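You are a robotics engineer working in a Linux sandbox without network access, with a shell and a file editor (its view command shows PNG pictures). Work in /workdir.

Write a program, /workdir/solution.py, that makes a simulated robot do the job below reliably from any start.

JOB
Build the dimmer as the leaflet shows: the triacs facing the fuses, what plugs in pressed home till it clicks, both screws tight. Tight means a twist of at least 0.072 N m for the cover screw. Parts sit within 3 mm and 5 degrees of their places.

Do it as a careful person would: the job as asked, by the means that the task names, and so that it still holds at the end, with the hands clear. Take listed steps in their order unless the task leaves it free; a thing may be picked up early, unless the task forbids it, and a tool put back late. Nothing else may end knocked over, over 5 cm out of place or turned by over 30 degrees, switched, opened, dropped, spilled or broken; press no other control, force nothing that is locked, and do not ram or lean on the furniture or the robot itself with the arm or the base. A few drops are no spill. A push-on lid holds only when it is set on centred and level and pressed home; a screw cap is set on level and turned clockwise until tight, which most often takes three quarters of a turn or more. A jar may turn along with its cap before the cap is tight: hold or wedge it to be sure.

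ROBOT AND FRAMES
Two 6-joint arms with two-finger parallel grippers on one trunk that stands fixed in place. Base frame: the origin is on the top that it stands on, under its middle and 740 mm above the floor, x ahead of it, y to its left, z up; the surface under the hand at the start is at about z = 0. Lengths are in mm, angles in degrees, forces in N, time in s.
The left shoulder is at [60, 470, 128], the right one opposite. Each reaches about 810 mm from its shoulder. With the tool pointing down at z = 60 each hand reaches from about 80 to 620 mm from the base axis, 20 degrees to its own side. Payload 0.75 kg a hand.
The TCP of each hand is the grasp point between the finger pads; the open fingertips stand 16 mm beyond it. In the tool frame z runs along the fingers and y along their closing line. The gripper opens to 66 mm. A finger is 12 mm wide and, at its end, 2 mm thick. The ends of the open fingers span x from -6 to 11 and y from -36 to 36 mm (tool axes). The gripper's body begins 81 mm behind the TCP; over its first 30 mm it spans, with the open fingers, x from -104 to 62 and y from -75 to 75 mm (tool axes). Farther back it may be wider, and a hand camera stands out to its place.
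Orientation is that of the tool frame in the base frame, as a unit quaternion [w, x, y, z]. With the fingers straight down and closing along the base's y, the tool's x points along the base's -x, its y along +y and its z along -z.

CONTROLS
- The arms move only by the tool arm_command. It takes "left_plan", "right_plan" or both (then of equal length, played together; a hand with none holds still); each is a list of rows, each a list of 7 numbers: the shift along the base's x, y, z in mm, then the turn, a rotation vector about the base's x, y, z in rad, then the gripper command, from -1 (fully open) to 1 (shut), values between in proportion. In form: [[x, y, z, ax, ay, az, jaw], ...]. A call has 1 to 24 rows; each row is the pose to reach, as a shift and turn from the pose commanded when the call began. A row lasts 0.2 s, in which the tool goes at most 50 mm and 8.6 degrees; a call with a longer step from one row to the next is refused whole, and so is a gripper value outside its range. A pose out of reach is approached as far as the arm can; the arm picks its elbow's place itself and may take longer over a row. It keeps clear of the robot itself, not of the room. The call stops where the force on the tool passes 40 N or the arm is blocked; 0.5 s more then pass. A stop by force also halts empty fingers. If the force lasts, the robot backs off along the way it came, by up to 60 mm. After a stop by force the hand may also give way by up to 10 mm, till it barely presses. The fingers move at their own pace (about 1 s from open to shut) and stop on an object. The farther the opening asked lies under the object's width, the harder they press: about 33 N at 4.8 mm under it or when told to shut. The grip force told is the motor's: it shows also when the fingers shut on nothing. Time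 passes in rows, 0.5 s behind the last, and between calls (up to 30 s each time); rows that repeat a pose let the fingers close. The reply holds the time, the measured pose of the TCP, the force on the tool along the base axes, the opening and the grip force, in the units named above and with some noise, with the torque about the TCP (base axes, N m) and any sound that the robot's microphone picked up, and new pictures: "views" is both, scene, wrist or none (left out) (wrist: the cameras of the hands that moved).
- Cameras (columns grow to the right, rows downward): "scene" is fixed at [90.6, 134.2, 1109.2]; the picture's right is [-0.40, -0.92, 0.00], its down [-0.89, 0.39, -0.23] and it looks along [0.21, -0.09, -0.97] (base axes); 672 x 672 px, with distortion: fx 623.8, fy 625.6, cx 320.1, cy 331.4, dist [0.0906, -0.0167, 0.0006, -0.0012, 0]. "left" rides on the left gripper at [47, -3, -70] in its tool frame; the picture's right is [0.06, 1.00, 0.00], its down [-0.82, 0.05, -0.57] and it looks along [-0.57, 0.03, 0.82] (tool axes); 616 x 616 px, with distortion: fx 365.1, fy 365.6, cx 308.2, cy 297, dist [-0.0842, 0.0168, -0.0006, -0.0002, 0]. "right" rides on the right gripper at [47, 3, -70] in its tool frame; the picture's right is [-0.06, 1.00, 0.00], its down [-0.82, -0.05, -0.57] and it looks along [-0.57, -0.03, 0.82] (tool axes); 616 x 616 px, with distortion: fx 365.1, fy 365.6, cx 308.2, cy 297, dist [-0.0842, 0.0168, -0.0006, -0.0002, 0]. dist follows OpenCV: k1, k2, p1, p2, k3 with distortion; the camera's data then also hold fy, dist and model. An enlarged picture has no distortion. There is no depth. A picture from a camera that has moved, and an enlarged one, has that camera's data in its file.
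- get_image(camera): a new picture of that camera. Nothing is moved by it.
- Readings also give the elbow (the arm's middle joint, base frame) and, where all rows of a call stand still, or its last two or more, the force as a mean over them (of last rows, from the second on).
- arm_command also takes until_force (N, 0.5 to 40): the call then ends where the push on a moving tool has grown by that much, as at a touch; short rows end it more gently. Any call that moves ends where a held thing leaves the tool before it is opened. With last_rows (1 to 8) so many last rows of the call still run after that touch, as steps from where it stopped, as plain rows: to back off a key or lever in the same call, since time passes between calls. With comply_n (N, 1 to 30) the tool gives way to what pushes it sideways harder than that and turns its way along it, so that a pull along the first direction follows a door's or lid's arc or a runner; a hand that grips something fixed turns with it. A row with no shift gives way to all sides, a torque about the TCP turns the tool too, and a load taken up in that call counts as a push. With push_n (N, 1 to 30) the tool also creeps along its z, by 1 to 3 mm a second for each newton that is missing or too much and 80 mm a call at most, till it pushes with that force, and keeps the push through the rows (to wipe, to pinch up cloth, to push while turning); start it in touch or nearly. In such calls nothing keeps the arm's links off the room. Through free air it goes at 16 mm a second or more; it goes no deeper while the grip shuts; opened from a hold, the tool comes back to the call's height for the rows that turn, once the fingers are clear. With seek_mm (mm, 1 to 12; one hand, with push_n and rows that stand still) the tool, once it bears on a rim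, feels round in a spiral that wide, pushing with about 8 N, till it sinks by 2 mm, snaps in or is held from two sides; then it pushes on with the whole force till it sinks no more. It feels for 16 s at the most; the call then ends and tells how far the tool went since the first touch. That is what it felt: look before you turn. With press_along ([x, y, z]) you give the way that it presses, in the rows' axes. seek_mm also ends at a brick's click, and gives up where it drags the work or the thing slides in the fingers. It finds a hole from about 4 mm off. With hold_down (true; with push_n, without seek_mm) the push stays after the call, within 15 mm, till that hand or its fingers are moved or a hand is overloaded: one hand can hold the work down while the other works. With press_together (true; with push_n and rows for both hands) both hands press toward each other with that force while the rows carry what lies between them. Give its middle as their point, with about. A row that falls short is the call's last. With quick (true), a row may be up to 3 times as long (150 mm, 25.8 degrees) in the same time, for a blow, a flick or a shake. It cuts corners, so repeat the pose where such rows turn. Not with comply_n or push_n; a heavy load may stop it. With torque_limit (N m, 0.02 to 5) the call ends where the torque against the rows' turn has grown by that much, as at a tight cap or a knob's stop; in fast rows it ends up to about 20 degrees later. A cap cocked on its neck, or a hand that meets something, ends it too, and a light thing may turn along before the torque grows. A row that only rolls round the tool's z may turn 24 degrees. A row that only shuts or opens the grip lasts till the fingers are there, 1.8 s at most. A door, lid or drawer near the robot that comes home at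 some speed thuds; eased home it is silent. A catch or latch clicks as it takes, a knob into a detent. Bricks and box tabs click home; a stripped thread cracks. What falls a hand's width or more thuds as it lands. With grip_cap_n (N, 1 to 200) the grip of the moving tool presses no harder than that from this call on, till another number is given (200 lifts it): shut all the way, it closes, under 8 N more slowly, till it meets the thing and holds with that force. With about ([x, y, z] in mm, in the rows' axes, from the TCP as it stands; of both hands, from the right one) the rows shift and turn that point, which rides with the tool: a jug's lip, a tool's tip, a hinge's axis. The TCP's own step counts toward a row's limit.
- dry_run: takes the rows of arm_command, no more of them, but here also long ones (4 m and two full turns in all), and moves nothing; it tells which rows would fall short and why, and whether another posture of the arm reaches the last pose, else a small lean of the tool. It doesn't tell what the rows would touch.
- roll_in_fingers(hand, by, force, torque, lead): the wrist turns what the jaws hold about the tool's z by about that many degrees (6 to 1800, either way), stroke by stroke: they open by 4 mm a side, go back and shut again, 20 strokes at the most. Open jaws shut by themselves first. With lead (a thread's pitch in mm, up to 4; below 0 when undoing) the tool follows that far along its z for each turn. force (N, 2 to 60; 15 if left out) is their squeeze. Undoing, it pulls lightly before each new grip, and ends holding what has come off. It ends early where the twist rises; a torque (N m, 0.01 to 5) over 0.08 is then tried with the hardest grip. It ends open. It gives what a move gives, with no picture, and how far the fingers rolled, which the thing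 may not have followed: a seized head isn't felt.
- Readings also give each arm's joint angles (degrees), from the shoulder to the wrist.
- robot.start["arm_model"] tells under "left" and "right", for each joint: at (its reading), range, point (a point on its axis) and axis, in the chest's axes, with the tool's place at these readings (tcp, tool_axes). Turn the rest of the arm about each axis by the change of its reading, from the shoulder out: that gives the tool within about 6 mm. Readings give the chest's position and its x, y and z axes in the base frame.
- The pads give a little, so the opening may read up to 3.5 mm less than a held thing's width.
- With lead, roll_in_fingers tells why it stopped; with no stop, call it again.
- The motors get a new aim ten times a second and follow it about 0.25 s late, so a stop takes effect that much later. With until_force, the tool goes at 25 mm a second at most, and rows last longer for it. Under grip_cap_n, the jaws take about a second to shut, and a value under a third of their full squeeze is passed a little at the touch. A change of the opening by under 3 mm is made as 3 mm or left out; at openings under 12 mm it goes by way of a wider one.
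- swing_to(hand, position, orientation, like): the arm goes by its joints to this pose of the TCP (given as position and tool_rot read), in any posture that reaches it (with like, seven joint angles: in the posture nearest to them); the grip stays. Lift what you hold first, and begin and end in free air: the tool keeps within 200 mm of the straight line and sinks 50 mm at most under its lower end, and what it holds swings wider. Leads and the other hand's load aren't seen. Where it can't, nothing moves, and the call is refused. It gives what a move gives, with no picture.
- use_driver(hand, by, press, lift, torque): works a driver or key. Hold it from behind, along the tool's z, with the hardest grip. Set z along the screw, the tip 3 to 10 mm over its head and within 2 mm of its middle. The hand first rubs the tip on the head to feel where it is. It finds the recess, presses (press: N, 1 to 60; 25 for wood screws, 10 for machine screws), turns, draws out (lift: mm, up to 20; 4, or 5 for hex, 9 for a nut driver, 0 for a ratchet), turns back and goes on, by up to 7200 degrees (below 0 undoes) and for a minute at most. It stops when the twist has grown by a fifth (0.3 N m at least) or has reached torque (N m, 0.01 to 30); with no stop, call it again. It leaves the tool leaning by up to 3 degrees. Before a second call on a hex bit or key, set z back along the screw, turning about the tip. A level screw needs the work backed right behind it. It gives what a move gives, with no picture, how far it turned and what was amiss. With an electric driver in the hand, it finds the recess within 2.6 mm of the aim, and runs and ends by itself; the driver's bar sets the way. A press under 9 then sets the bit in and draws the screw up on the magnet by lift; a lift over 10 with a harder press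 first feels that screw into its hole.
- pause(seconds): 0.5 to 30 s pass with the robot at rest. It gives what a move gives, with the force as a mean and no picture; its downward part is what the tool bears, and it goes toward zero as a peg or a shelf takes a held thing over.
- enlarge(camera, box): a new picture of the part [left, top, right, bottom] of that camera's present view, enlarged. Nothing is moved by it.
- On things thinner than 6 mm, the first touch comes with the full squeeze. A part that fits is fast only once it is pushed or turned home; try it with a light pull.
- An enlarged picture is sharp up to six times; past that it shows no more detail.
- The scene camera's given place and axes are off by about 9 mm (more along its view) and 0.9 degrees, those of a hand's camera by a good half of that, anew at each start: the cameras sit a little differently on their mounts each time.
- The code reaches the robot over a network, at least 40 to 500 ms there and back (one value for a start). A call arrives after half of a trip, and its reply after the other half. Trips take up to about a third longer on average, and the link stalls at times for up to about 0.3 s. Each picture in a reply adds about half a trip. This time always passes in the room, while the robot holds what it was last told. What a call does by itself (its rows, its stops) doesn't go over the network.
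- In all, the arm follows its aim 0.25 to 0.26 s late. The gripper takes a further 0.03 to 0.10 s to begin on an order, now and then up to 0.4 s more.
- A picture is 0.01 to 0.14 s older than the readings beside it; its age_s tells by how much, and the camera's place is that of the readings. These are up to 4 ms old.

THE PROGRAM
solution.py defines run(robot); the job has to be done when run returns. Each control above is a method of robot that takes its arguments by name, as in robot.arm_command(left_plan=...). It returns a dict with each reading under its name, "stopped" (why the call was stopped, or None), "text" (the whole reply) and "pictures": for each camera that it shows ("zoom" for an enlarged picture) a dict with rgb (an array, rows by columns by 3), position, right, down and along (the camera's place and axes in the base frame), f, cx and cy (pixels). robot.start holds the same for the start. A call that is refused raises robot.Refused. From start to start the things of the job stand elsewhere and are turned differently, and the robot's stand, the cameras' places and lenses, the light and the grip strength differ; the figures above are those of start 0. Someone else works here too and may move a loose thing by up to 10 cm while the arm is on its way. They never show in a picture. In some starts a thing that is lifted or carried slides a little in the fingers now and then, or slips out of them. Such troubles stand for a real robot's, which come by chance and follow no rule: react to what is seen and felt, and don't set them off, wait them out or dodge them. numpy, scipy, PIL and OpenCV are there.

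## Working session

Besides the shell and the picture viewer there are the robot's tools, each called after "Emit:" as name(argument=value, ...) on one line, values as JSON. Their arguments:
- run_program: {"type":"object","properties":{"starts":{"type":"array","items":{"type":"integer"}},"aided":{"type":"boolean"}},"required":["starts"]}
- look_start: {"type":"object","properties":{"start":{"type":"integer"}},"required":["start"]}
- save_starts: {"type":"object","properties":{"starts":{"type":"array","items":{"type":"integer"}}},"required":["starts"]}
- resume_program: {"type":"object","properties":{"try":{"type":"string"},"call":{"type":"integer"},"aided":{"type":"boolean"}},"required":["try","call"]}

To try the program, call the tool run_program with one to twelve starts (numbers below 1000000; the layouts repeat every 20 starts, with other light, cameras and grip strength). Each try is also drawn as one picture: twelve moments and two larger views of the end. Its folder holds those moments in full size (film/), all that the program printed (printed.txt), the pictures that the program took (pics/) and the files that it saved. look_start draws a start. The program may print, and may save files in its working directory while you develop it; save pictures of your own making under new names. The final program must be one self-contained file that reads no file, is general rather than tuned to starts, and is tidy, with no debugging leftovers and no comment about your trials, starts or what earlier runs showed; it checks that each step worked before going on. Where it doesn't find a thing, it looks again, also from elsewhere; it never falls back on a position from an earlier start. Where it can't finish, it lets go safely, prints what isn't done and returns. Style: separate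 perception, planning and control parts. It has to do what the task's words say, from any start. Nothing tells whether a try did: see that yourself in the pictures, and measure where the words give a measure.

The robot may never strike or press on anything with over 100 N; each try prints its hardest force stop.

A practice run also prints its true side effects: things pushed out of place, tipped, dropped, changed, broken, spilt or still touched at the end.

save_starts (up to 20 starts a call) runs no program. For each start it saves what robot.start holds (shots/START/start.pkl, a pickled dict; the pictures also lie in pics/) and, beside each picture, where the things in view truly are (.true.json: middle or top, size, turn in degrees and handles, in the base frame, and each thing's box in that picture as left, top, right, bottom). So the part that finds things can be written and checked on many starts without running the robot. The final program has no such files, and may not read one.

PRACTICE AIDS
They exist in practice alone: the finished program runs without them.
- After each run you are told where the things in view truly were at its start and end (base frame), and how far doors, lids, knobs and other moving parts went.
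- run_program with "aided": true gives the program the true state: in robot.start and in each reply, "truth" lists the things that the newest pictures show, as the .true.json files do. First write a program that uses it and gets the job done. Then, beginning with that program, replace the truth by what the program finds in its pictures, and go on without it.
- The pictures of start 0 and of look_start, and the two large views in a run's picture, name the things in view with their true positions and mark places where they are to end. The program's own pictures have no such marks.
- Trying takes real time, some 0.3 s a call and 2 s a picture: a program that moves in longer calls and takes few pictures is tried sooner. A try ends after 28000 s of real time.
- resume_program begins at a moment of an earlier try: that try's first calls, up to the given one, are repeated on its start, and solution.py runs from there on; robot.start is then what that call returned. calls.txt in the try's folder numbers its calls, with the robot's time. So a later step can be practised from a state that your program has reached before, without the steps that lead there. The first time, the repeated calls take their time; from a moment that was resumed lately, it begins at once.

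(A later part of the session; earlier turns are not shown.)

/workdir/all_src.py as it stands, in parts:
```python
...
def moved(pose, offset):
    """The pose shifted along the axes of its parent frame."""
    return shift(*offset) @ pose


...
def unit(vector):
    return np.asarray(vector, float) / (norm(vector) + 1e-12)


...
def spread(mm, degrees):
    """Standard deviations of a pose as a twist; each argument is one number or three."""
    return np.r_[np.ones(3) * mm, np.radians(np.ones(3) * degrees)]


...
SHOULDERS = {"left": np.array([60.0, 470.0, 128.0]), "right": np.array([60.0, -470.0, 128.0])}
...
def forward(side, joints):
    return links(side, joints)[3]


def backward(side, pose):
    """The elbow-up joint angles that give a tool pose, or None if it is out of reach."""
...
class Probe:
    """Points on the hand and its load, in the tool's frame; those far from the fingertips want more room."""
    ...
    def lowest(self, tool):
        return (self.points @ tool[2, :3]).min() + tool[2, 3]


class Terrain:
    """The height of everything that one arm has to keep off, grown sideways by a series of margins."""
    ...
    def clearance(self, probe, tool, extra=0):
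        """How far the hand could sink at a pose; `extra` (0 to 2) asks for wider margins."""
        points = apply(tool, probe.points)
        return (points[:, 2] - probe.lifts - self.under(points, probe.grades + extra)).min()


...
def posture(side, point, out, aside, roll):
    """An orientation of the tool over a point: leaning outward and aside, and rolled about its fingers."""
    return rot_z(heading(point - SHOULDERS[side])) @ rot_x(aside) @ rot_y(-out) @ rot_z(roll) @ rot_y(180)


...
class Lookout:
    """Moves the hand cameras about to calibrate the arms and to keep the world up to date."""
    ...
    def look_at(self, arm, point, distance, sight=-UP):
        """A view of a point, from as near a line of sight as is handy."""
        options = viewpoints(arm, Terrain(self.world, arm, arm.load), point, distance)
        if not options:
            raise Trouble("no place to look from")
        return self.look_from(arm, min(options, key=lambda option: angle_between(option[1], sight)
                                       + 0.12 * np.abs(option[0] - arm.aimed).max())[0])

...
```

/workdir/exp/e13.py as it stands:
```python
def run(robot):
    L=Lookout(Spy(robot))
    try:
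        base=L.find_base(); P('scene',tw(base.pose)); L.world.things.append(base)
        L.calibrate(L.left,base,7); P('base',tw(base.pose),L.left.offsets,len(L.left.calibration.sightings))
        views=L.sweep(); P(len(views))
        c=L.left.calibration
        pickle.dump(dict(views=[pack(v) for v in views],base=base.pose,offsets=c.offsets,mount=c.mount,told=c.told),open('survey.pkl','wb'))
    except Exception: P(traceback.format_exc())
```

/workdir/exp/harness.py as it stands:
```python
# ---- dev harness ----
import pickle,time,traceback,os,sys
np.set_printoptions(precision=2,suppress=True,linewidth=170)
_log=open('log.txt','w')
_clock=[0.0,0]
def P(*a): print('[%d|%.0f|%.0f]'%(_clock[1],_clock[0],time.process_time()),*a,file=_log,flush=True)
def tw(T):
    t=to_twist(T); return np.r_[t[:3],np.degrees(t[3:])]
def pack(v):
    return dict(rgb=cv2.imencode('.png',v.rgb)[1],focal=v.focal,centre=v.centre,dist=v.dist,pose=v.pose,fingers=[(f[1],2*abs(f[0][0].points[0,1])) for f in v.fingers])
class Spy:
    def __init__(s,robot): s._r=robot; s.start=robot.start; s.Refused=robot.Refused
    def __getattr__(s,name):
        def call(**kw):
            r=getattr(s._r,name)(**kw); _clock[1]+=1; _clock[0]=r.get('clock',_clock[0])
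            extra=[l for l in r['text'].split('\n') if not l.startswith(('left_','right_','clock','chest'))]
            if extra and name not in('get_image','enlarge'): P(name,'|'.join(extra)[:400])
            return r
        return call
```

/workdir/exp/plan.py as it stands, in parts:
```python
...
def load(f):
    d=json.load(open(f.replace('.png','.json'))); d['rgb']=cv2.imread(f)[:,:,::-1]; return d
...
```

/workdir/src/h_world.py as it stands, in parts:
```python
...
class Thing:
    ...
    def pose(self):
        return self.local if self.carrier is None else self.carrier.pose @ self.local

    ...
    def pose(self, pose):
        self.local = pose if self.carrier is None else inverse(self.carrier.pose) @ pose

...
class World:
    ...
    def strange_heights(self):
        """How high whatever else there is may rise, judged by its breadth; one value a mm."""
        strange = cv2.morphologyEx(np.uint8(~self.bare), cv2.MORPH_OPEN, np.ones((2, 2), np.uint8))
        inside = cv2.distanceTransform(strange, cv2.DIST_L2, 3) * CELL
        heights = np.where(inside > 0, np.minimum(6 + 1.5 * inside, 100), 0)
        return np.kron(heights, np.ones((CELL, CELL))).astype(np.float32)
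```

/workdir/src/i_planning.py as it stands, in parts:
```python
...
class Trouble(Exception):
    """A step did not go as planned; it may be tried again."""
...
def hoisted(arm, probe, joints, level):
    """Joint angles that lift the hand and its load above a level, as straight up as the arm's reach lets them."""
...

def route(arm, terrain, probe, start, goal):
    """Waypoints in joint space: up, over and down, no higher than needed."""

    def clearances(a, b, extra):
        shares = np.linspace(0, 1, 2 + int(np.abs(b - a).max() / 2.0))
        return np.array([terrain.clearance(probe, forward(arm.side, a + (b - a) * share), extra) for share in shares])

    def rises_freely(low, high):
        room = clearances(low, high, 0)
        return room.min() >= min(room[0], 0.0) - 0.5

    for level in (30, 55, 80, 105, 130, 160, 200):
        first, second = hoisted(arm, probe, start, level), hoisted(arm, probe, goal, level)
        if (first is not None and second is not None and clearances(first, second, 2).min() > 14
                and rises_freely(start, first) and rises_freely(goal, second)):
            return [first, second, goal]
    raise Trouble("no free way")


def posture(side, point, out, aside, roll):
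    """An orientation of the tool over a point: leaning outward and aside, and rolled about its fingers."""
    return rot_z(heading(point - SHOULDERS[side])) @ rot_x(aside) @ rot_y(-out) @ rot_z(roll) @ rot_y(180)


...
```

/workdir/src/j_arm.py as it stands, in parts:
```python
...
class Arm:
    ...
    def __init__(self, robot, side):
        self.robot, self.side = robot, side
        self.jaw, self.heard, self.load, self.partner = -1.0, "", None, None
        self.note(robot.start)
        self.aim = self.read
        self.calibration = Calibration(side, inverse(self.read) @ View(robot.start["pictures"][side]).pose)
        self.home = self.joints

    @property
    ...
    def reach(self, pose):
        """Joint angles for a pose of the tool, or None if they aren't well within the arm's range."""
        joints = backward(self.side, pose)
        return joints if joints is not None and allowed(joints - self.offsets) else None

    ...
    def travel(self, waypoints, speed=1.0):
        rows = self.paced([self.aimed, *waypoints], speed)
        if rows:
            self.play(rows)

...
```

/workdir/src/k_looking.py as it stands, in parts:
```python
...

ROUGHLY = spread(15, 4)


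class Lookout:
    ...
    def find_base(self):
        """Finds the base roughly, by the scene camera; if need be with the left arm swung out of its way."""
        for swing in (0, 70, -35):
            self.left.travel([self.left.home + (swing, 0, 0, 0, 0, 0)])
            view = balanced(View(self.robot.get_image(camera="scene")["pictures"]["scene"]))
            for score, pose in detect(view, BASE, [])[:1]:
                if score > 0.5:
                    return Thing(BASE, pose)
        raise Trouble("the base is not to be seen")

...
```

View /tmp/o.png

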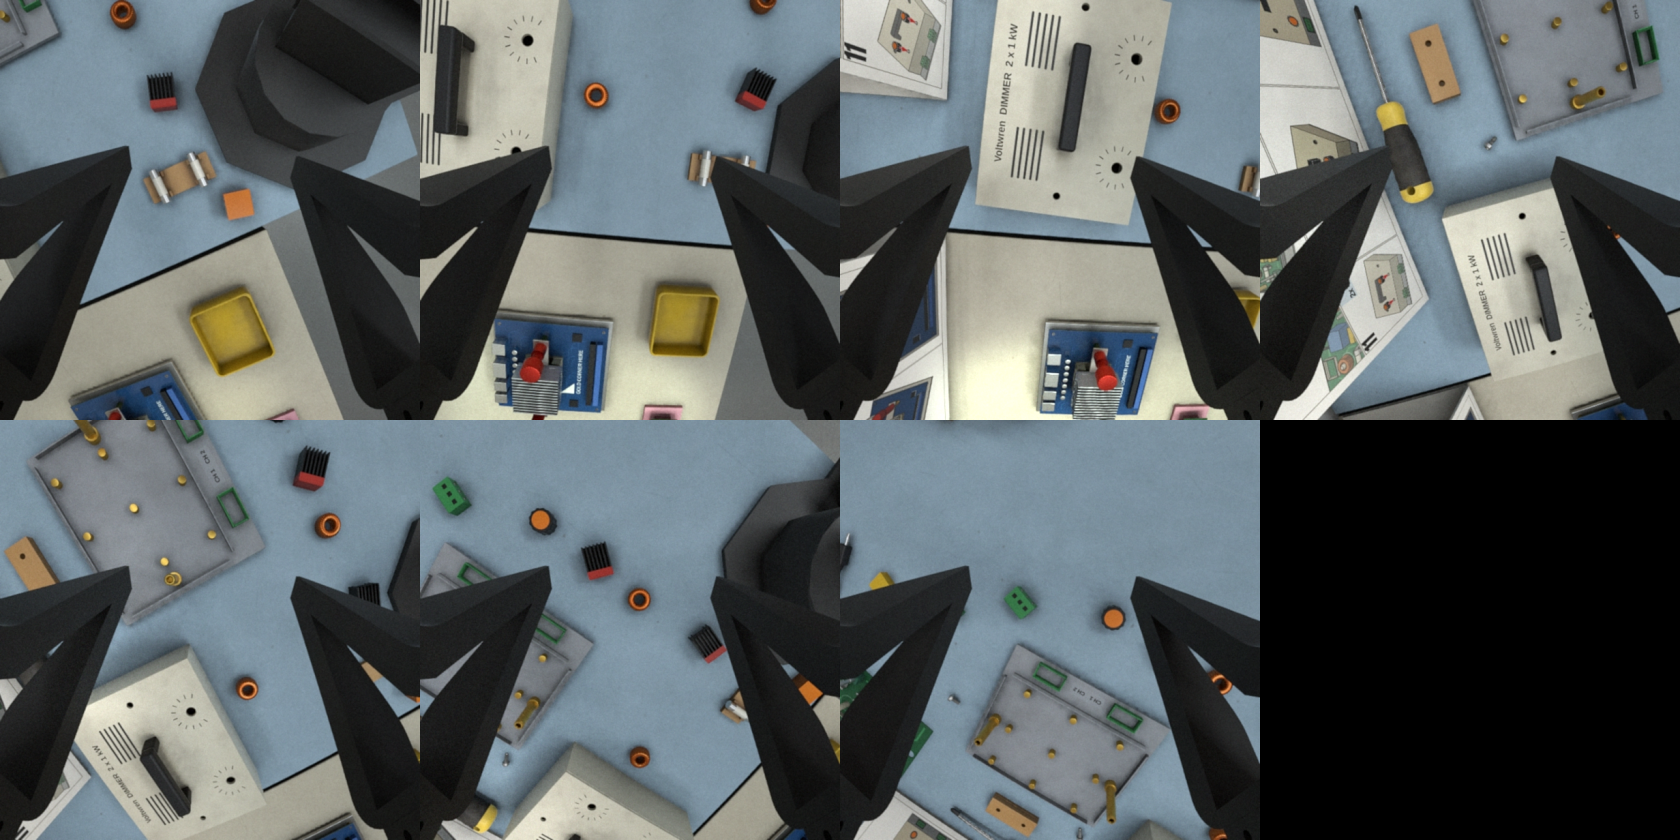

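```bash
cd /workdir && sed -i 's/inside = cv2.distanceTransform(strange, cv2.DIST_L2, 3) \* CELL/inside = np.minimum(cv2.distanceTransform(strange, cv2.DIST_L2, 3), 100) * CELL/' src/h_world.py && sed -i "s/('left_','right_','clock','chest')/('left_','right_','clock','chest','left joints allow','right joints allow')/" exp/harness.py && cat >> exp/dev.py <<'E'
class FakeRobot:
    def __init__(s,n): s.start=pickle.load(open(f'/workdir/shots/{n%20}/start.pkl','rb'))
def fake(n):
    L=Lookout(FakeRobot(n))
    for a in (L.left,L.right):
        def play(rows,a=a,**k): a.aim=a.read=forward(a.side,rows[-1]-a.offsets); a.rows=getattr(a,'rows',0)+len(rows)
        a.play=play; a.look=lambda:None
    return L
E
cat > /tmp/a.py <<'E'
from dev import *
L=fake(1); a=L.left
for row,y in enumerate(np.arange(480,-200,-190)):
    for x in np.array([170.,330,490])[::(-1)**row]:
        try: L.look_at(a,np.array([x,y,0.]),280); print(x,y,a.joints,a.pose[:3,3],Probe(66).lowest(a.pose))
        except Trouble as e: print(x,y,e)
E
./py /tmp/a.py
```

```text
170.0 480 [  4.13 -38.28 129.97  -0.28 103.3   -1.09] [168.89 476.9  198.61] 182.79070009432473
330.0 480 [  1.59  -6.84 104.78  -0.14  97.06  -0.53] [328.73 476.96 198.61] 182.79070009432485
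490.0 480 [  0.98  25.04  61.74  -0.1  108.23  -0.37] [488.69 476.98 198.61] 182.7907000943247
490.0 290 [-23.05  35.05  44.95  -0.09 115.    -0.36] [487.57 287.78 198.61] 182.79070009432476
330.0 290 [-34.15   3.28  92.96  -0.12  98.76  -0.46] [327.19 288.28 198.61] 182.7907000943248
170.0 290 [-59.23 -17.99 115.69  -0.17  97.29  -0.66] [166.73 289.62 198.61] 182.79070009432476
170.0 100 [-94.67  -4.29 106.53  29.57  73.92  94.72] [125.98 114.65 193.14] 178.17596784036775
330.0 100 [-48.38  -9.15 113.2   -3.81  46.14 157.41] [319.51 163.5  187.92] 164.83034388094626
490.0 100 [-37.45  32.75  49.36  -0.85  82.91 153.25] [503.67 126.44 196.39] 176.15897926182998
490.0 -90 no place to look from
330.0 -90 no place to look from
170.0 -90 no free way
```

```bash
cd /workdir && cat > /tmp/a.py <<'E'
from dev import *
L=fake(1); arm=L.left; point=np.array([330,-90,0.]); terrain=Terrain(L.world,arm); probe=Probe(66)
for angles in itertools.product((0, 15, 30, 45, 60), (0,), (0,90,150)):
    turn = posture(arm.side, point, *angles)
    camera = turn @ arm.calibration.mount @ arm.calibration.told
    sight = camera[:3, :3] @ unit((0, -0.25, 1))
    tool = moved(turn, point - 280 * sight - camera[:3, 3])
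    print(angles,sight,tool[:3,3],backward('left',tool),terrain.clearance(probe,tool,2))
E
./py /tmp/a.py
```

```text
(0, 0, 0) [ 0.18 -0.31 -0.93] [304.4  -43.79 191.48] None -825.0173286775025
(0, 0, 90) [ 0.31  0.18 -0.93] [ 283.79 -115.6   191.48] None -825.0173286775025
(0, 0, 150) [ 0.    0.36 -0.93] [ 329.06 -142.82  191.48] None -825.0173286775025
(15, 0, 0) [ 0.28 -0.52 -0.81] [283.66  -0.77 171.31] [-64.62  22.55  70.89   0.1   71.56  -0.38] -846.872401952157
(15, 0, 90) [ 0.42 -0.04 -0.91] [262.23 -70.86 185.73] [-70.01  37.54  43.05   1.49  84.48 -95.7 ] -839.1521912009534
(15, 0, 150) [ 0.11  0.13 -0.98] [306.84 -96.73 197.17] None -823.567199179683
(30, 0, 0) [ 0.36 -0.69 -0.63] [265.89  36.08 139.46] [-64.71   7.73 102.73   0.35  39.54  -0.66] -879.1969421521624
(30, 0, 90) [ 0.52 -0.25 -0.82] [242.04 -29.   167.32] [-71.27  15.62  86.04   4.67  48.62 -99.17] -864.2826402541983
(30, 0, 150) [ 0.23 -0.1  -0.97] [284.74 -50.88 189.41] [ -67.17   22.16   71.86    1.76   56.03 -153.51] -834.1747476624898
(45, 0, 0) [ 0.42 -0.81 -0.41] [252.31  64.26  98.11] [-64.82   2.45 125.83   3.36   6.73  -3.73] -919.7880852817167
(45, 0, 90) [ 0.6  -0.42 -0.68] [224.61   7.15 137.51] [ -72.9     5.33  113.02   20.09   18.01 -115.31] -898.696077264289
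(45, 0, 150) [ 0.33 -0.32 -0.89] [264.26  -8.41 168.75] [ -67.85    7.67  103.31    6.21   24.2  -158.21] -856.1170872266225
(60, 0, 0) [ 0.45 -0.88 -0.16] [243.84  81.83  50.07] [ -64.93   10.21  140.93  178.88   31.15 -179.38] -965.8796120165763
(60, 0, 90) [ 0.67 -0.56 -0.49] [211.12  35.12  98.33] [-74.76   5.54 132.38 152.    19.65 111.3 ] -940.0472833698814
(60, 0, 150) [ 0.43 -0.51 -0.75] [246.8   27.8  136.59] [-68.7    2.76 126.13 156.34   9.61  51.14] -888.057690999645
```

```bash
cd /workdir && cat > /tmp/a.py <<'E'
from dev import *
for s in range(20):
    L=fake(s); print(s,L.left.pose[:3,3],L.left.home,L.right.pose[:3,3],L.right.home)
L=fake(1); t=Terrain(L.world,L.left); cv2.imwrite('/tmp/o.png',np.clip(t.layers[0],0,255).astype(np.uint8)[::-2,::-2])
E
./py /tmp/a.py
```

```text
0 [369.8 410.7 267.7] [-10.83  -7.51  90.97  -0.02  97.24 -10.71] [ 395.4 -469.1  203.2] [ 0.09 -3.8  99.23  0.11 85.37 -0.15]
1 [295.3 297.  292.7] [-36.39 -11.22  89.97   0.1  101.89 -36.26] [287.6 -25.4 232.6] [ 62.88  33.63  39.42   0.04 107.87  62.54]
2 [273.7 350.3 333.3] [-29.32 -17.89  88.18   0.08 110.28 -29.29] [ 395.6 -470.2  203.2] [ 0.03 -3.76 99.19 -0.12 85.37 -0.18]
3 [296.7 295.6 339.4] [-36.46  -8.22  77.6    0.13 111.42 -36.42] [351.4 -31.9 210.3] [ 56.36  42.84  27.19   0.03 110.96  56.14]
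4 [329.2 474.4 265.5] [  1.01 -16.14  99.93  -0.1   97.01   1.11] [288.3  -3.1 208.9] [ 63.94  39.22  34.15   0.01 107.65  63.71]
5 [362.6 265.9 239.1] [-34.     1.65  85.94  -0.    93.24 -33.77] [348.2 -55.  209.6] [ 55.22  33.62  43.98   0.01 103.39  54.99]
6 [339.5 474.8 313.5] [  0.97 -12.53  87.18   0.02 106.15   1.21] [ 395.8 -470.3  203.6] [ 0.02 -3.73 99.08 -0.12 85.46 -0.09]
7 [377.2 415.8 250.4] [-9.76 -6.58 93.28  0.11 94.01 -9.76] [288.8   9.9 210.4] [ 64.5   47.98  17.29   0.02 115.75  64.28]
8 [346.  377.7 272.5] [-17.96 -10.17  92.82   0.12  98.11 -17.83] [ 395.3 -471.1  203.2] [-0.12 -3.74 99.17 -0.12 85.49 -0.11]
9 [299.3 427.2 285.6] [-10.23 -20.49  99.85   0.11 101.36 -10.09] [288.4   3.1 210.6] [ 64.23  42.48  27.8    0.01 110.75  64.  ]
10 [422.4 396.2 260.5] [-11.56   2.86  80.33   0.09  97.52 -11.43] [289.4   8.3 210.6] [ 64.37  45.63  21.82   0.01 113.32  64.15]
11 [342.2 313.2 238.7] [-29.04  -6.43  95.36  -0.03  91.84 -28.92] [350.1 -42.2 209.3] [ 55.85  37.96  36.36   0.02 106.66  55.51]
12 [273.3 370.5 310.6] [-25.11 -20.94  95.31   0.12 106.19 -24.96] [ 395.6 -470.   203.4] [-0.07 -3.76 99.15  0.11 85.41 -0.19]
13 [269.6 377.6 281.8] [-23.9  -23.31 102.86   0.13 101.01 -23.65] [ 395.5 -470.6  203.8] [-0.03 -3.79 99.11 -0.12 85.49 -0.14]
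14 [299.6 292.4 325.9] [-36.61  -8.42  80.54   0.1  108.52 -36.58] [351.2 -35.1 210.6] [ 56.22  41.14  30.29  -0.07 109.49  55.97]
15 [272.6 225.5 323.9] [-48.96  -3.44  75.47  -0.06 108.78 -48.98] [289.1   7.2 210.7] [ 64.35  44.69  23.6    0.01 112.48  64.13]
16 [328.6 375.6 235.6] [-19.51 -13.57 103.25   0.2   91.12 -19.39] [ 395.8 -469.8  203.4] [ 0.1  -3.8  99.2  -0.11 85.29  0.23]
17 [353.2 222.8 245.1] [-40.13   5.3   80.2   -0.02  95.24 -39.9 ] [348.7 -56.  209.3] [ 55.11  33.42  44.39   0.01 103.18  54.88]
18 [379.3 314.7 245.1] [-25.94  -0.26  87.1    0.01  93.93 -25.83] [346.  -67.8 209.9] [ 54.56  29.86  50.34   0.07 100.69  54.23]
19 [340.9 241.8 259.1] [-39.14   1.32  82.51   0.08  96.97 -39.01] [343.  -81.9 210.9] [53.91 26.34 55.98 -0.01 98.67 53.45]
```

```bash
cd /workdir && python3 - <<'E'
s=open('/workdir/src/i_planning.py').read()
a=s.index('def route('); b=s.index('def posture(')
s=s[:a]+'''def tucked(arm, joints):
    """The same posture with the hand at a middle distance from the shoulder, where it can swing freely."""
    tool = forward(arm.side, joints)
    outward = (tool[:3, 3] - SHOULDERS[arm.side]) * (1, 1, 0)
    for radius in (280, 330, 380, 430, 480):
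        nearer = arm.reach(moved(tool, unit(outward) * radius - outward))
        if nearer is not None:
            return nearer
    return joints


def route(arm, terrain, probe, start, goal):
    """Waypoints in joint space: up, over and down, no higher than needed."""

    def clearances(a, b, extra):
        shares = np.linspace(0, 1, 2 + int(np.abs(b - a).max() / 2.0))
        return np.array([terrain.clearance(probe, forward(arm.side, a + (b - a) * share), extra) for share in shares])

    def rises_freely(low, high):
        room = clearances(low, high, 0)
        return room.min() >= min(room[0], 0.0) - 0.5

    for detour, level in itertools.product((False, True), (30, 55, 80, 105, 130, 160, 200)):
        first, last = hoisted(arm, probe, start, level), hoisted(arm, probe, goal, level)
        if first is not None and last is not None:
            over = [first, tucked(arm, first), tucked(arm, last), last] if detour else [first, last]
            if (all(clearances(a, b, 2).min() > 14 for a, b in zip(over, over[1:]))
                    and rises_freely(start, first) and rises_freely(goal, last)):
                return [*over, goal]
    raise Trouble("no free way")


'''+s[b:]
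open('/workdir/src/i_planning.py','w').write(s)
s=open('/workdir/src/k_looking.py').read()
s=s.replace('''        for swing in (0, 70, -35):
            self.left.travel([self.left.home + (swing, 0, 0, 0, 0, 0)])
''','''        self.right.travel([PARKED])
        for swing in (10, 80, -35):
            self.left.travel([PARKED + (swing, 0, 0, 0, 0, 0)])
''').replace('ROUGHLY = spread(15, 4)\n','ROUGHLY = spread(15, 4)\nPARKED = np.array([0.0, -15.0, 92.0, 0.0, 103.0, 0.0])\n')
open('/workdir/src/k_looking.py','w').write(s)
s=open('/workdir/src/j_arm.py').read()
s=s.replace('        self.home = self.joints\n','')
open('/workdir/src/j_arm.py','w').write(s)
E
cat > /tmp/a.py <<'E'
from dev import *
L=fake(1); a=L.left; L.right.travel([PARKED]); print(L.right.pose[:3,3])
for row,y in enumerate(np.arange(480,-200,-190)):
    for x in np.array([170.,330,490])[::(-1)**row]:
        try: L.look_at(a,np.array([x,y,0.]),280); print(x,y,a.joints,a.pose[:3,3],Probe(66).lowest(a.pose),a.rows)
        except Trouble as e: print(x,y,e)
E
./py /tmp/a.py; ./build exp/harness.py exp/e13.py
```

```text
[ 332.18 -470.    300.97]
170.0 480 [  4.13 -38.28 129.97  -0.28 103.3   -1.09] [168.89 476.9  198.61] 182.79070009432473 9
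330.0 480 [  1.59  -6.84 104.78  -0.14  97.06  -0.53] [328.73 476.96 198.61] 182.79070009432485 16
490.0 480 [  0.98  25.04  61.74  -0.1  108.23  -0.37] [488.69 476.98 198.61] 182.7907000943247 23
490.0 290 [-23.05  35.05  44.95  -0.09 115.    -0.36] [487.57 287.78 198.61] 182.79070009432476 30
330.0 290 [-34.15   3.28  92.96  -0.12  98.76  -0.46] [327.19 288.28 198.61] 182.7907000943248 37
170.0 290 [-59.23 -17.99 115.69  -0.17  97.29  -0.66] [166.73 289.62 198.61] 182.79070009432476 44
170.0 100 [-73.84  15.28  76.67  -0.1  103.05  -0.4 ] [166.74 100.47 198.61] 182.79070009432468 51
330.0 100 [-54.22  32.49  49.38  -0.09 113.13  -0.36] [326.77  99.35 198.61] 182.79070009432465 57
490.0 100 [-54.45  30.52  57.24  27.47  83.1  108.47] [445.05  88.52 193.14] 178.17596784036803 75
490.0 -90 [-63.71  41.17  44.41  29.25  69.06 111.17] [418.57 -50.1  181.  ] 161.36523518458122 81
330.0 -90 [-76.42  38.01  45.03  27.03  86.58  82.03] [280.16 -55.8  189.22] 166.5248433996945 87
170.0 -90 [-75.65  33.8   47.56  -0.84  83.67 153.22] [197.09 -77.66 196.39] 176.15897926183 99
```

Emit:
run_program(starts=[0,1,9,12,14,17])

```text
start 0: the program ran to its end; ended at 116 s after 66 calls; force stops 0; side effects: none; picture: runs/019_start0/film.png
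truly, at the start (base frame, mm): dimmer board middle [445.0, -14.0, 31.0], turned 86.0 degrees; ring choke middle [222.0, 264.0, 7.0], turned -60.0 degrees; ring choke middle [210.0, 330.0, 7.0], turned -109.0 degrees; dimmer cover middle [462.0, 466.0, 41.0], turned -88.0 degrees; cartridge fuse middle [310.0, 454.0, 11.0], turned -84.0 degrees; triac module middle [217.0, 506.0, 9.0], turned -43.0 degrees; yellow capacitor middle [203.0, 120.0, 6.0], turned 137.0 degrees; terminal block middle [150.0, 230.0, 7.0], turned 82.0 degrees; black knob middle [282.0, -33.0, 9.0], turned 52.0 degrees; cover screw middle [398.0, 347.0, 3.0], turned 127.0 degrees; cartridge fuse middle [354.0, 459.0, 11.0], turned -84.0 degrees; triac module middle [329.0, 383.0, 9.0], turned -122.0 degrees; yellow capacitor middle [495.0, 327.0, 6.0], turned -44.0 degrees; terminal block middle [126.0, 61.0, 7.0], turned -120.0 degrees; black knob middle [299.0, 58.0, 9.0], turned -83.0 degrees; cover screw middle [484.0, 275.0, 3.0], turned 21.0 degrees
truly, at the end (base frame, mm): dimmer board middle [445.0, -14.0, 31.0], turned 86.0 degrees; ring choke middle [222.0, 264.0, 7.0], turned -60.0 degrees; ring choke middle [210.0, 330.0, 7.0], turned -109.0 degrees; dimmer cover middle [462.0, 466.0, 41.0], turned -88.0 degrees; cartridge fuse middle [310.0, 454.0, 11.0], turned -84.0 degrees; triac module middle [217.0, 506.0, 9.0], turned -43.0 degrees; yellow capacitor middle [203.0, 120.0, 6.0], turned 137.0 degrees; terminal block middle [150.0, 230.0, 7.0], turned 82.0 degrees; black knob middle [282.0, -33.0, 9.0], turned 52.0 degrees; cover screw middle [398.0, 347.0, 3.0], turned 127.0 degrees; cartridge fuse middle [354.0, 459.0, 11.0], turned -84.0 degrees; triac module middle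 [329.0, 383.0, 9.0], turned -122.0 degrees; yellow capacitor middle [495.0, 327.0, 6.0], turned -44.0 degrees; terminal block middle [126.0, 61.0, 7.0], turned -120.0 degrees; black knob middle [299.0, 58.0, 9.0], turned -83.0 degrees; cover screw middle [484.0, 275.0, 3.0], turned 21.0 degrees

start 1: the program ran to its end; ended at 112 s after 69 calls; force stops 0; side effects: none; picture: runs/019_start1/film.png
truly, at the start (base frame, mm): dimmer board middle [496.0, -35.0, 31.0], turned -100.0 degrees; ring choke middle [362.0, 445.0, 7.0], turned 19.0 degrees; ring choke middle [199.0, 325.0, 7.0], turned -94.0 degrees; dimmer cover middle [471.0, 459.0, 41.0], turned -93.0 degrees; cartridge fuse middle [194.0, 506.0, 11.0], turned -90.0 degrees; triac module middle [195.0, 418.0, 9.0], turned -17.0 degrees; yellow capacitor middle [293.0, -78.0, 6.0], turned -26.0 degrees; terminal block middle [273.0, 24.0, 7.0], turned 66.0 degrees; black knob middle [192.0, 196.0, 9.0], turned -23.0 degrees; cover screw middle [383.0, 75.0, 3.0], turned 28.0 degrees; cartridge fuse middle [238.0, 506.0, 11.0], turned -90.0 degrees; triac module middle [192.0, 266.0, 9.0], turned -40.0 degrees; yellow capacitor middle [68.0, -76.0, 6.0], turned 10.0 degrees; terminal block middle [226.0, 100.0, 7.0], turned -112.0 degrees; black knob middle [373.0, -8.0, 9.0], turned -11.0 degrees; cover screw middle [467.0, 306.0, 3.0], turned 156.0 degrees
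truly, at the end (base frame, mm): dimmer board middle [496.0, -35.0, 31.0], turned -100.0 degrees; ring choke middle [362.0, 445.0, 7.0], turned 19.0 degrees; dimmer cover middle [471.0, 459.0, 41.0], turned -93.0 degrees; cartridge fuse middle [194.0, 506.0, 11.0], turned -90.0 degrees; triac module middle [195.0, 418.0, 9.0], turned -17.0 degrees; yellow capacitor middle [293.0, -78.0, 6.0], turned -26.0 degrees; terminal block middle [273.0, 24.0, 7.0], turned 66.0 degrees; cover screw middle [383.0, 75.0, 3.0], turned 28.0 degrees; cartridge fuse middle [238.0, 506.0, 11.0], turned -90.0 degrees; yellow capacitor middle [68.0, -76.0, 6.0], turned 10.0 degrees; terminal block middle [226.0, 100.0, 7.0], turned -112.0 degrees; black knob middle [373.0, -8.0, 9.0], turned -11.0 degrees; cover screw middle [467.0, 306.0, 3.0], turned 156.0 degrees; orange relay middle [169.0, 558.0, 10.0], turned 78.0 degrees; black plug middle [280.0, -151.0, 6.0], turned -90.0 degrees; black plug middle [280.0, -189.0, 6.0], turned -90.0 degrees

start 9: the program ran to its end; ended at 104 s after 66 calls; force stops 0; side effects: none; picture: runs/019_start9/film.png
truly, at the start (base frame, mm): dimmer board middle [465.0, -19.0, 31.0], turned -70.0 degrees; ring choke middle [202.0, 412.0, 7.0], turned 0.0 degrees; ring choke middle [199.0, 180.0, 7.0], turned -111.0 degrees; dimmer cover middle [487.0, 443.0, 41.0], turned -93.0 degrees; cartridge fuse middle [182.0, 503.0, 11.0], turned -70.0 degrees; triac module middle [169.0, 247.0, 9.0], turned 111.0 degrees; yellow capacitor middle [480.0, 145.0, 6.0], turned -84.0 degrees; terminal block middle [321.0, 42.0, 7.0], turned -45.0 degrees; black knob middle [154.0, 66.0, 9.0], turned 138.0 degrees; cover screw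 middle [251.0, 387.0, 3.0], turned 180.0 degrees; cartridge fuse middle [224.0, 518.0, 11.0], turned -70.0 degrees; triac module middle [353.0, 499.0, 9.0], turned -154.0 degrees; yellow capacitor middle [217.0, 81.0, 6.0], turned 134.0 degrees; terminal block middle [138.0, -25.0, 7.0], turned 139.0 degrees; black knob middle [228.0, -36.0, 9.0], turned -50.0 degrees; cover screw middle [504.0, 303.0, 3.0], turned 36.0 degrees
truly, at the end (base frame, mm): dimmer board middle [465.0, -19.0, 31.0], turned -70.0 degrees; ring choke middle [202.0, 412.0, 7.0], turned 0.0 degrees; ring choke middle [199.0, 180.0, 7.0], turned -111.0 degrees; dimmer cover middle [487.0, 443.0, 41.0], turned -93.0 degrees; cartridge fuse middle [182.0, 503.0, 11.0], turned -70.0 degrees; triac module middle [169.0, 247.0, 9.0], turned 111.0 degrees; yellow capacitor middle [480.0, 145.0, 6.0], turned -84.0 degrees; terminal block middle [321.0, 42.0, 7.0], turned -45.0 degrees; black knob middle [154.0, 66.0, 9.0], turned 138.0 degrees; cover screw middle [251.0, 387.0, 3.0], turned 180.0 degrees; cartridge fuse middle [224.0, 518.0, 11.0], turned -70.0 degrees; triac module middle [353.0, 499.0, 9.0], turned -154.0 degrees; yellow capacitor middle [217.0, 81.0, 6.0], turned 134.0 degrees; terminal block middle [138.0, -25.0, 7.0], turned 139.0 degrees; black knob middle [228.0, -36.0, 9.0], turned -50.0 degrees; cover screw middle [504.0, 303.0, 3.0], turned 36.0 degrees

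start 12: the program ran to its end; ended at 104 s after 69 calls; force stops 0; side effects: none; picture: runs/019_start12/film.png
truly, at the start (base frame, mm): dimmer board middle [436.0, 6.0, 31.0], turned -11.0 degrees; ring choke middle [372.0, 397.0, 7.0], turned -148.0 degrees; ring choke middle [192.0, 232.0, 7.0], turned 120.0 degrees; dimmer cover middle [491.0, 453.0, 41.0], turned -88.0 degrees; cartridge fuse middle [173.0, 454.0, 11.0], turned -79.0 degrees; triac module middle [136.0, 194.0, 9.0], turned -61.0 degrees; yellow capacitor middle [136.0, 72.0, 6.0], turned -8.0 degrees; terminal block middle [84.0, 94.0, 7.0], turned -27.0 degrees; black knob middle [179.0, -129.0, 9.0], turned 118.0 degrees; cover screw middle [287.0, 382.0, 3.0], turned -169.0 degrees; cartridge fuse middle [217.0, 463.0, 11.0], turned -79.0 degrees; triac module middle [196.0, 298.0, 9.0], turned -180.0 degrees; yellow capacitor middle [229.0, 98.0, 6.0], turned 151.0 degrees; terminal block middle [243.0, 47.0, 7.0], turned -79.0 degrees; black knob middle [305.0, 56.0, 9.0], turned 168.0 degrees; cover screw middle [487.0, 128.0, 3.0], turned 33.0 degrees
truly, at the end (base frame, mm): dimmer board middle [436.0, 6.0, 31.0], turned -11.0 degrees; ring choke middle [372.0, 397.0, 7.0], turned -148.0 degrees; ring choke middle [192.0, 232.0, 7.0], turned 120.0 degrees; dimmer cover middle [491.0, 453.0, 41.0], turned -88.0 degrees; triac module middle [136.0, 194.0, 9.0], turned -61.0 degrees; yellow capacitor middle [136.0, 72.0, 6.0], turned -8.0 degrees; terminal block middle [84.0, 94.0, 7.0], turned -27.0 degrees; black knob middle [179.0, -129.0, 9.0], turned 118.0 degrees; cartridge fuse middle [217.0, 463.0, 11.0], turned -79.0 degrees; triac module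 middle [196.0, 298.0, 9.0], turned -180.0 degrees; yellow capacitor middle [229.0, 98.0, 6.0], turned 151.0 degrees; terminal block middle [243.0, 47.0, 7.0], turned -79.0 degrees; black knob middle [305.0, 56.0, 9.0], turned 168.0 degrees; cover screw middle [487.0, 128.0, 3.0], turned 33.0 degrees; orange relay middle [125.0, 274.0, 10.0], turned -97.0 degrees; black plug middle [280.0, -151.0, 6.0], turned -90.0 degrees

start 14: the program ran to its end; ended at 108 s after 65 calls; force stops 0; side effects: none; picture: runs/019_start14/film.png
truly, at the start (base frame, mm): dimmer board middle [468.0, -46.0, 31.0], turned -88.0 degrees; ring choke middle [219.0, 509.0, 7.0], turned -179.0 degrees; ring choke middle [98.0, 291.0, 7.0], turned -13.0 degrees; dimmer cover middle [449.0, 515.0, 41.0], turned 99.0 degrees; cartridge fuse middle [238.0, 423.0, 11.0], turned -67.0 degrees; triac module middle [482.0, 366.0, 9.0], turned -15.0 degrees; yellow capacitor middle [234.0, -118.0, 6.0], turned -1.0 degrees; terminal block middle [94.0, -4.0, 7.0], turned -118.0 degrees; black knob middle [251.0, 5.0, 9.0], turned -174.0 degrees; cover screw middle [424.0, 368.0, 3.0], turned 82.0 degrees; cartridge fuse middle [279.0, 440.0, 11.0], turned -67.0 degrees; triac module middle [155.0, 213.0, 9.0], turned 44.0 degrees; yellow capacitor middle [183.0, 13.0, 6.0], turned -149.0 degrees; terminal block middle [207.0, 289.0, 7.0], turned -128.0 degrees; black knob middle [104.0, 102.0, 9.0], turned -118.0 degrees; orange relay middle [253.0, 362.0, 10.0], turned -178.0 degrees
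truly, at the end (base frame, mm): dimmer board middle [468.0, -46.0, 31.0], turned -88.0 degrees; ring choke middle [219.0, 509.0, 7.0], turned -179.0 degrees; ring choke middle [98.0, 291.0, 7.0], turned -13.0 degrees; dimmer cover middle [449.0, 515.0, 41.0], turned 99.0 degrees; cartridge fuse middle [238.0, 423.0, 11.0], turned -67.0 degrees; triac module middle [482.0, 366.0, 9.0], turned -15.0 degrees; yellow capacitor middle [234.0, -118.0, 6.0], turned -1.0 degrees; terminal block middle [94.0, -4.0, 7.0], turned -118.0 degrees; black knob middle [251.0, 5.0, 9.0], turned -174.0 degrees; cover screw middle [424.0, 368.0, 3.0], turned 82.0 degrees; cartridge fuse middle [279.0, 440.0, 11.0], turned -67.0 degrees; yellow capacitor middle [183.0, 13.0, 6.0], turned -149.0 degrees; terminal block middle [207.0, 289.0, 7.0], turned -128.0 degrees; black knob middle [104.0, 102.0, 9.0], turned -118.0 degrees; cover screw middle [484.0, 91.0, 3.0], turned 31.0 degrees; orange relay middle [253.0, 362.0, 10.0], turned -178.0 degrees

start 17: the program ran to its end; ended at 111 s after 71 calls; force stops 0; side effects: none; picture: runs/019_start17/film.png
truly, at the start (base frame, mm): dimmer board middle [421.0, -96.0, 31.0], turned -93.0 degrees; ring choke middle [337.0, 312.0, 7.0], turned 159.0 degrees; ring choke middle [292.0, 375.0, 7.0], turned 69.0 degrees; dimmer cover middle [445.0, 397.0, 41.0], turned -90.0 degrees; cartridge fuse middle [179.0, 451.0, 11.0], turned -67.0 degrees; triac module middle [168.0, 295.0, 9.0], turned 158.0 degrees; yellow capacitor middle [128.0, -72.0, 6.0], turned 93.0 degrees; terminal block middle [130.0, 44.0, 7.0], turned 16.0 degrees; black knob middle [176.0, 212.0, 9.0], turned -54.0 degrees; cover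 screw middle [190.0, 48.0, 3.0], turned -67.0 degrees; cartridge fuse middle [220.0, 468.0, 11.0], turned -67.0 degrees; triac module middle [256.0, 298.0, 9.0], turned 122.0 degrees; yellow capacitor middle [174.0, 142.0, 6.0], turned -157.0 degrees; terminal block middle [289.0, -74.0, 7.0], turned -82.0 degrees; black knob middle [437.0, 80.0, 9.0], turned 4.0 degrees; cover screw middle [333.0, -80.0, 3.0], turned 33.0 degrees
truly, at the end (base frame, mm): dimmer board middle [421.0, -96.0, 31.0], turned -93.0 degrees; ring choke middle [337.0, 312.0, 7.0], turned 159.0 degrees; ring choke middle [292.0, 375.0, 7.0], turned 69.0 degrees; dimmer cover middle [445.0, 397.0, 41.0], turned -90.0 degrees; cartridge fuse middle [179.0, 451.0, 11.0], turned -67.0 degrees; triac module middle [168.0, 295.0, 9.0], turned 158.0 degrees; yellow capacitor middle [128.0, -72.0, 6.0], turned 93.0 degrees; terminal block middle [130.0, 44.0, 7.0], turned 16.0 degrees; black knob middle [176.0, 212.0, 9.0], turned -54.0 degrees; cover screw middle [190.0, 48.0, 3.0], turned -67.0 degrees; cartridge fuse middle [220.0, 468.0, 11.0], turned -67.0 degrees; triac module middle [256.0, 298.0, 9.0], turned 122.0 degrees; yellow capacitor middle [174.0, 142.0, 6.0], turned -157.0 degrees; terminal block middle [289.0, -74.0, 7.0], turned -82.0 degrees; black knob middle [437.0, 80.0, 9.0], turned 4.0 degrees; cover screw middle [333.0, -80.0, 3.0], turned 33.0 degrees
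```

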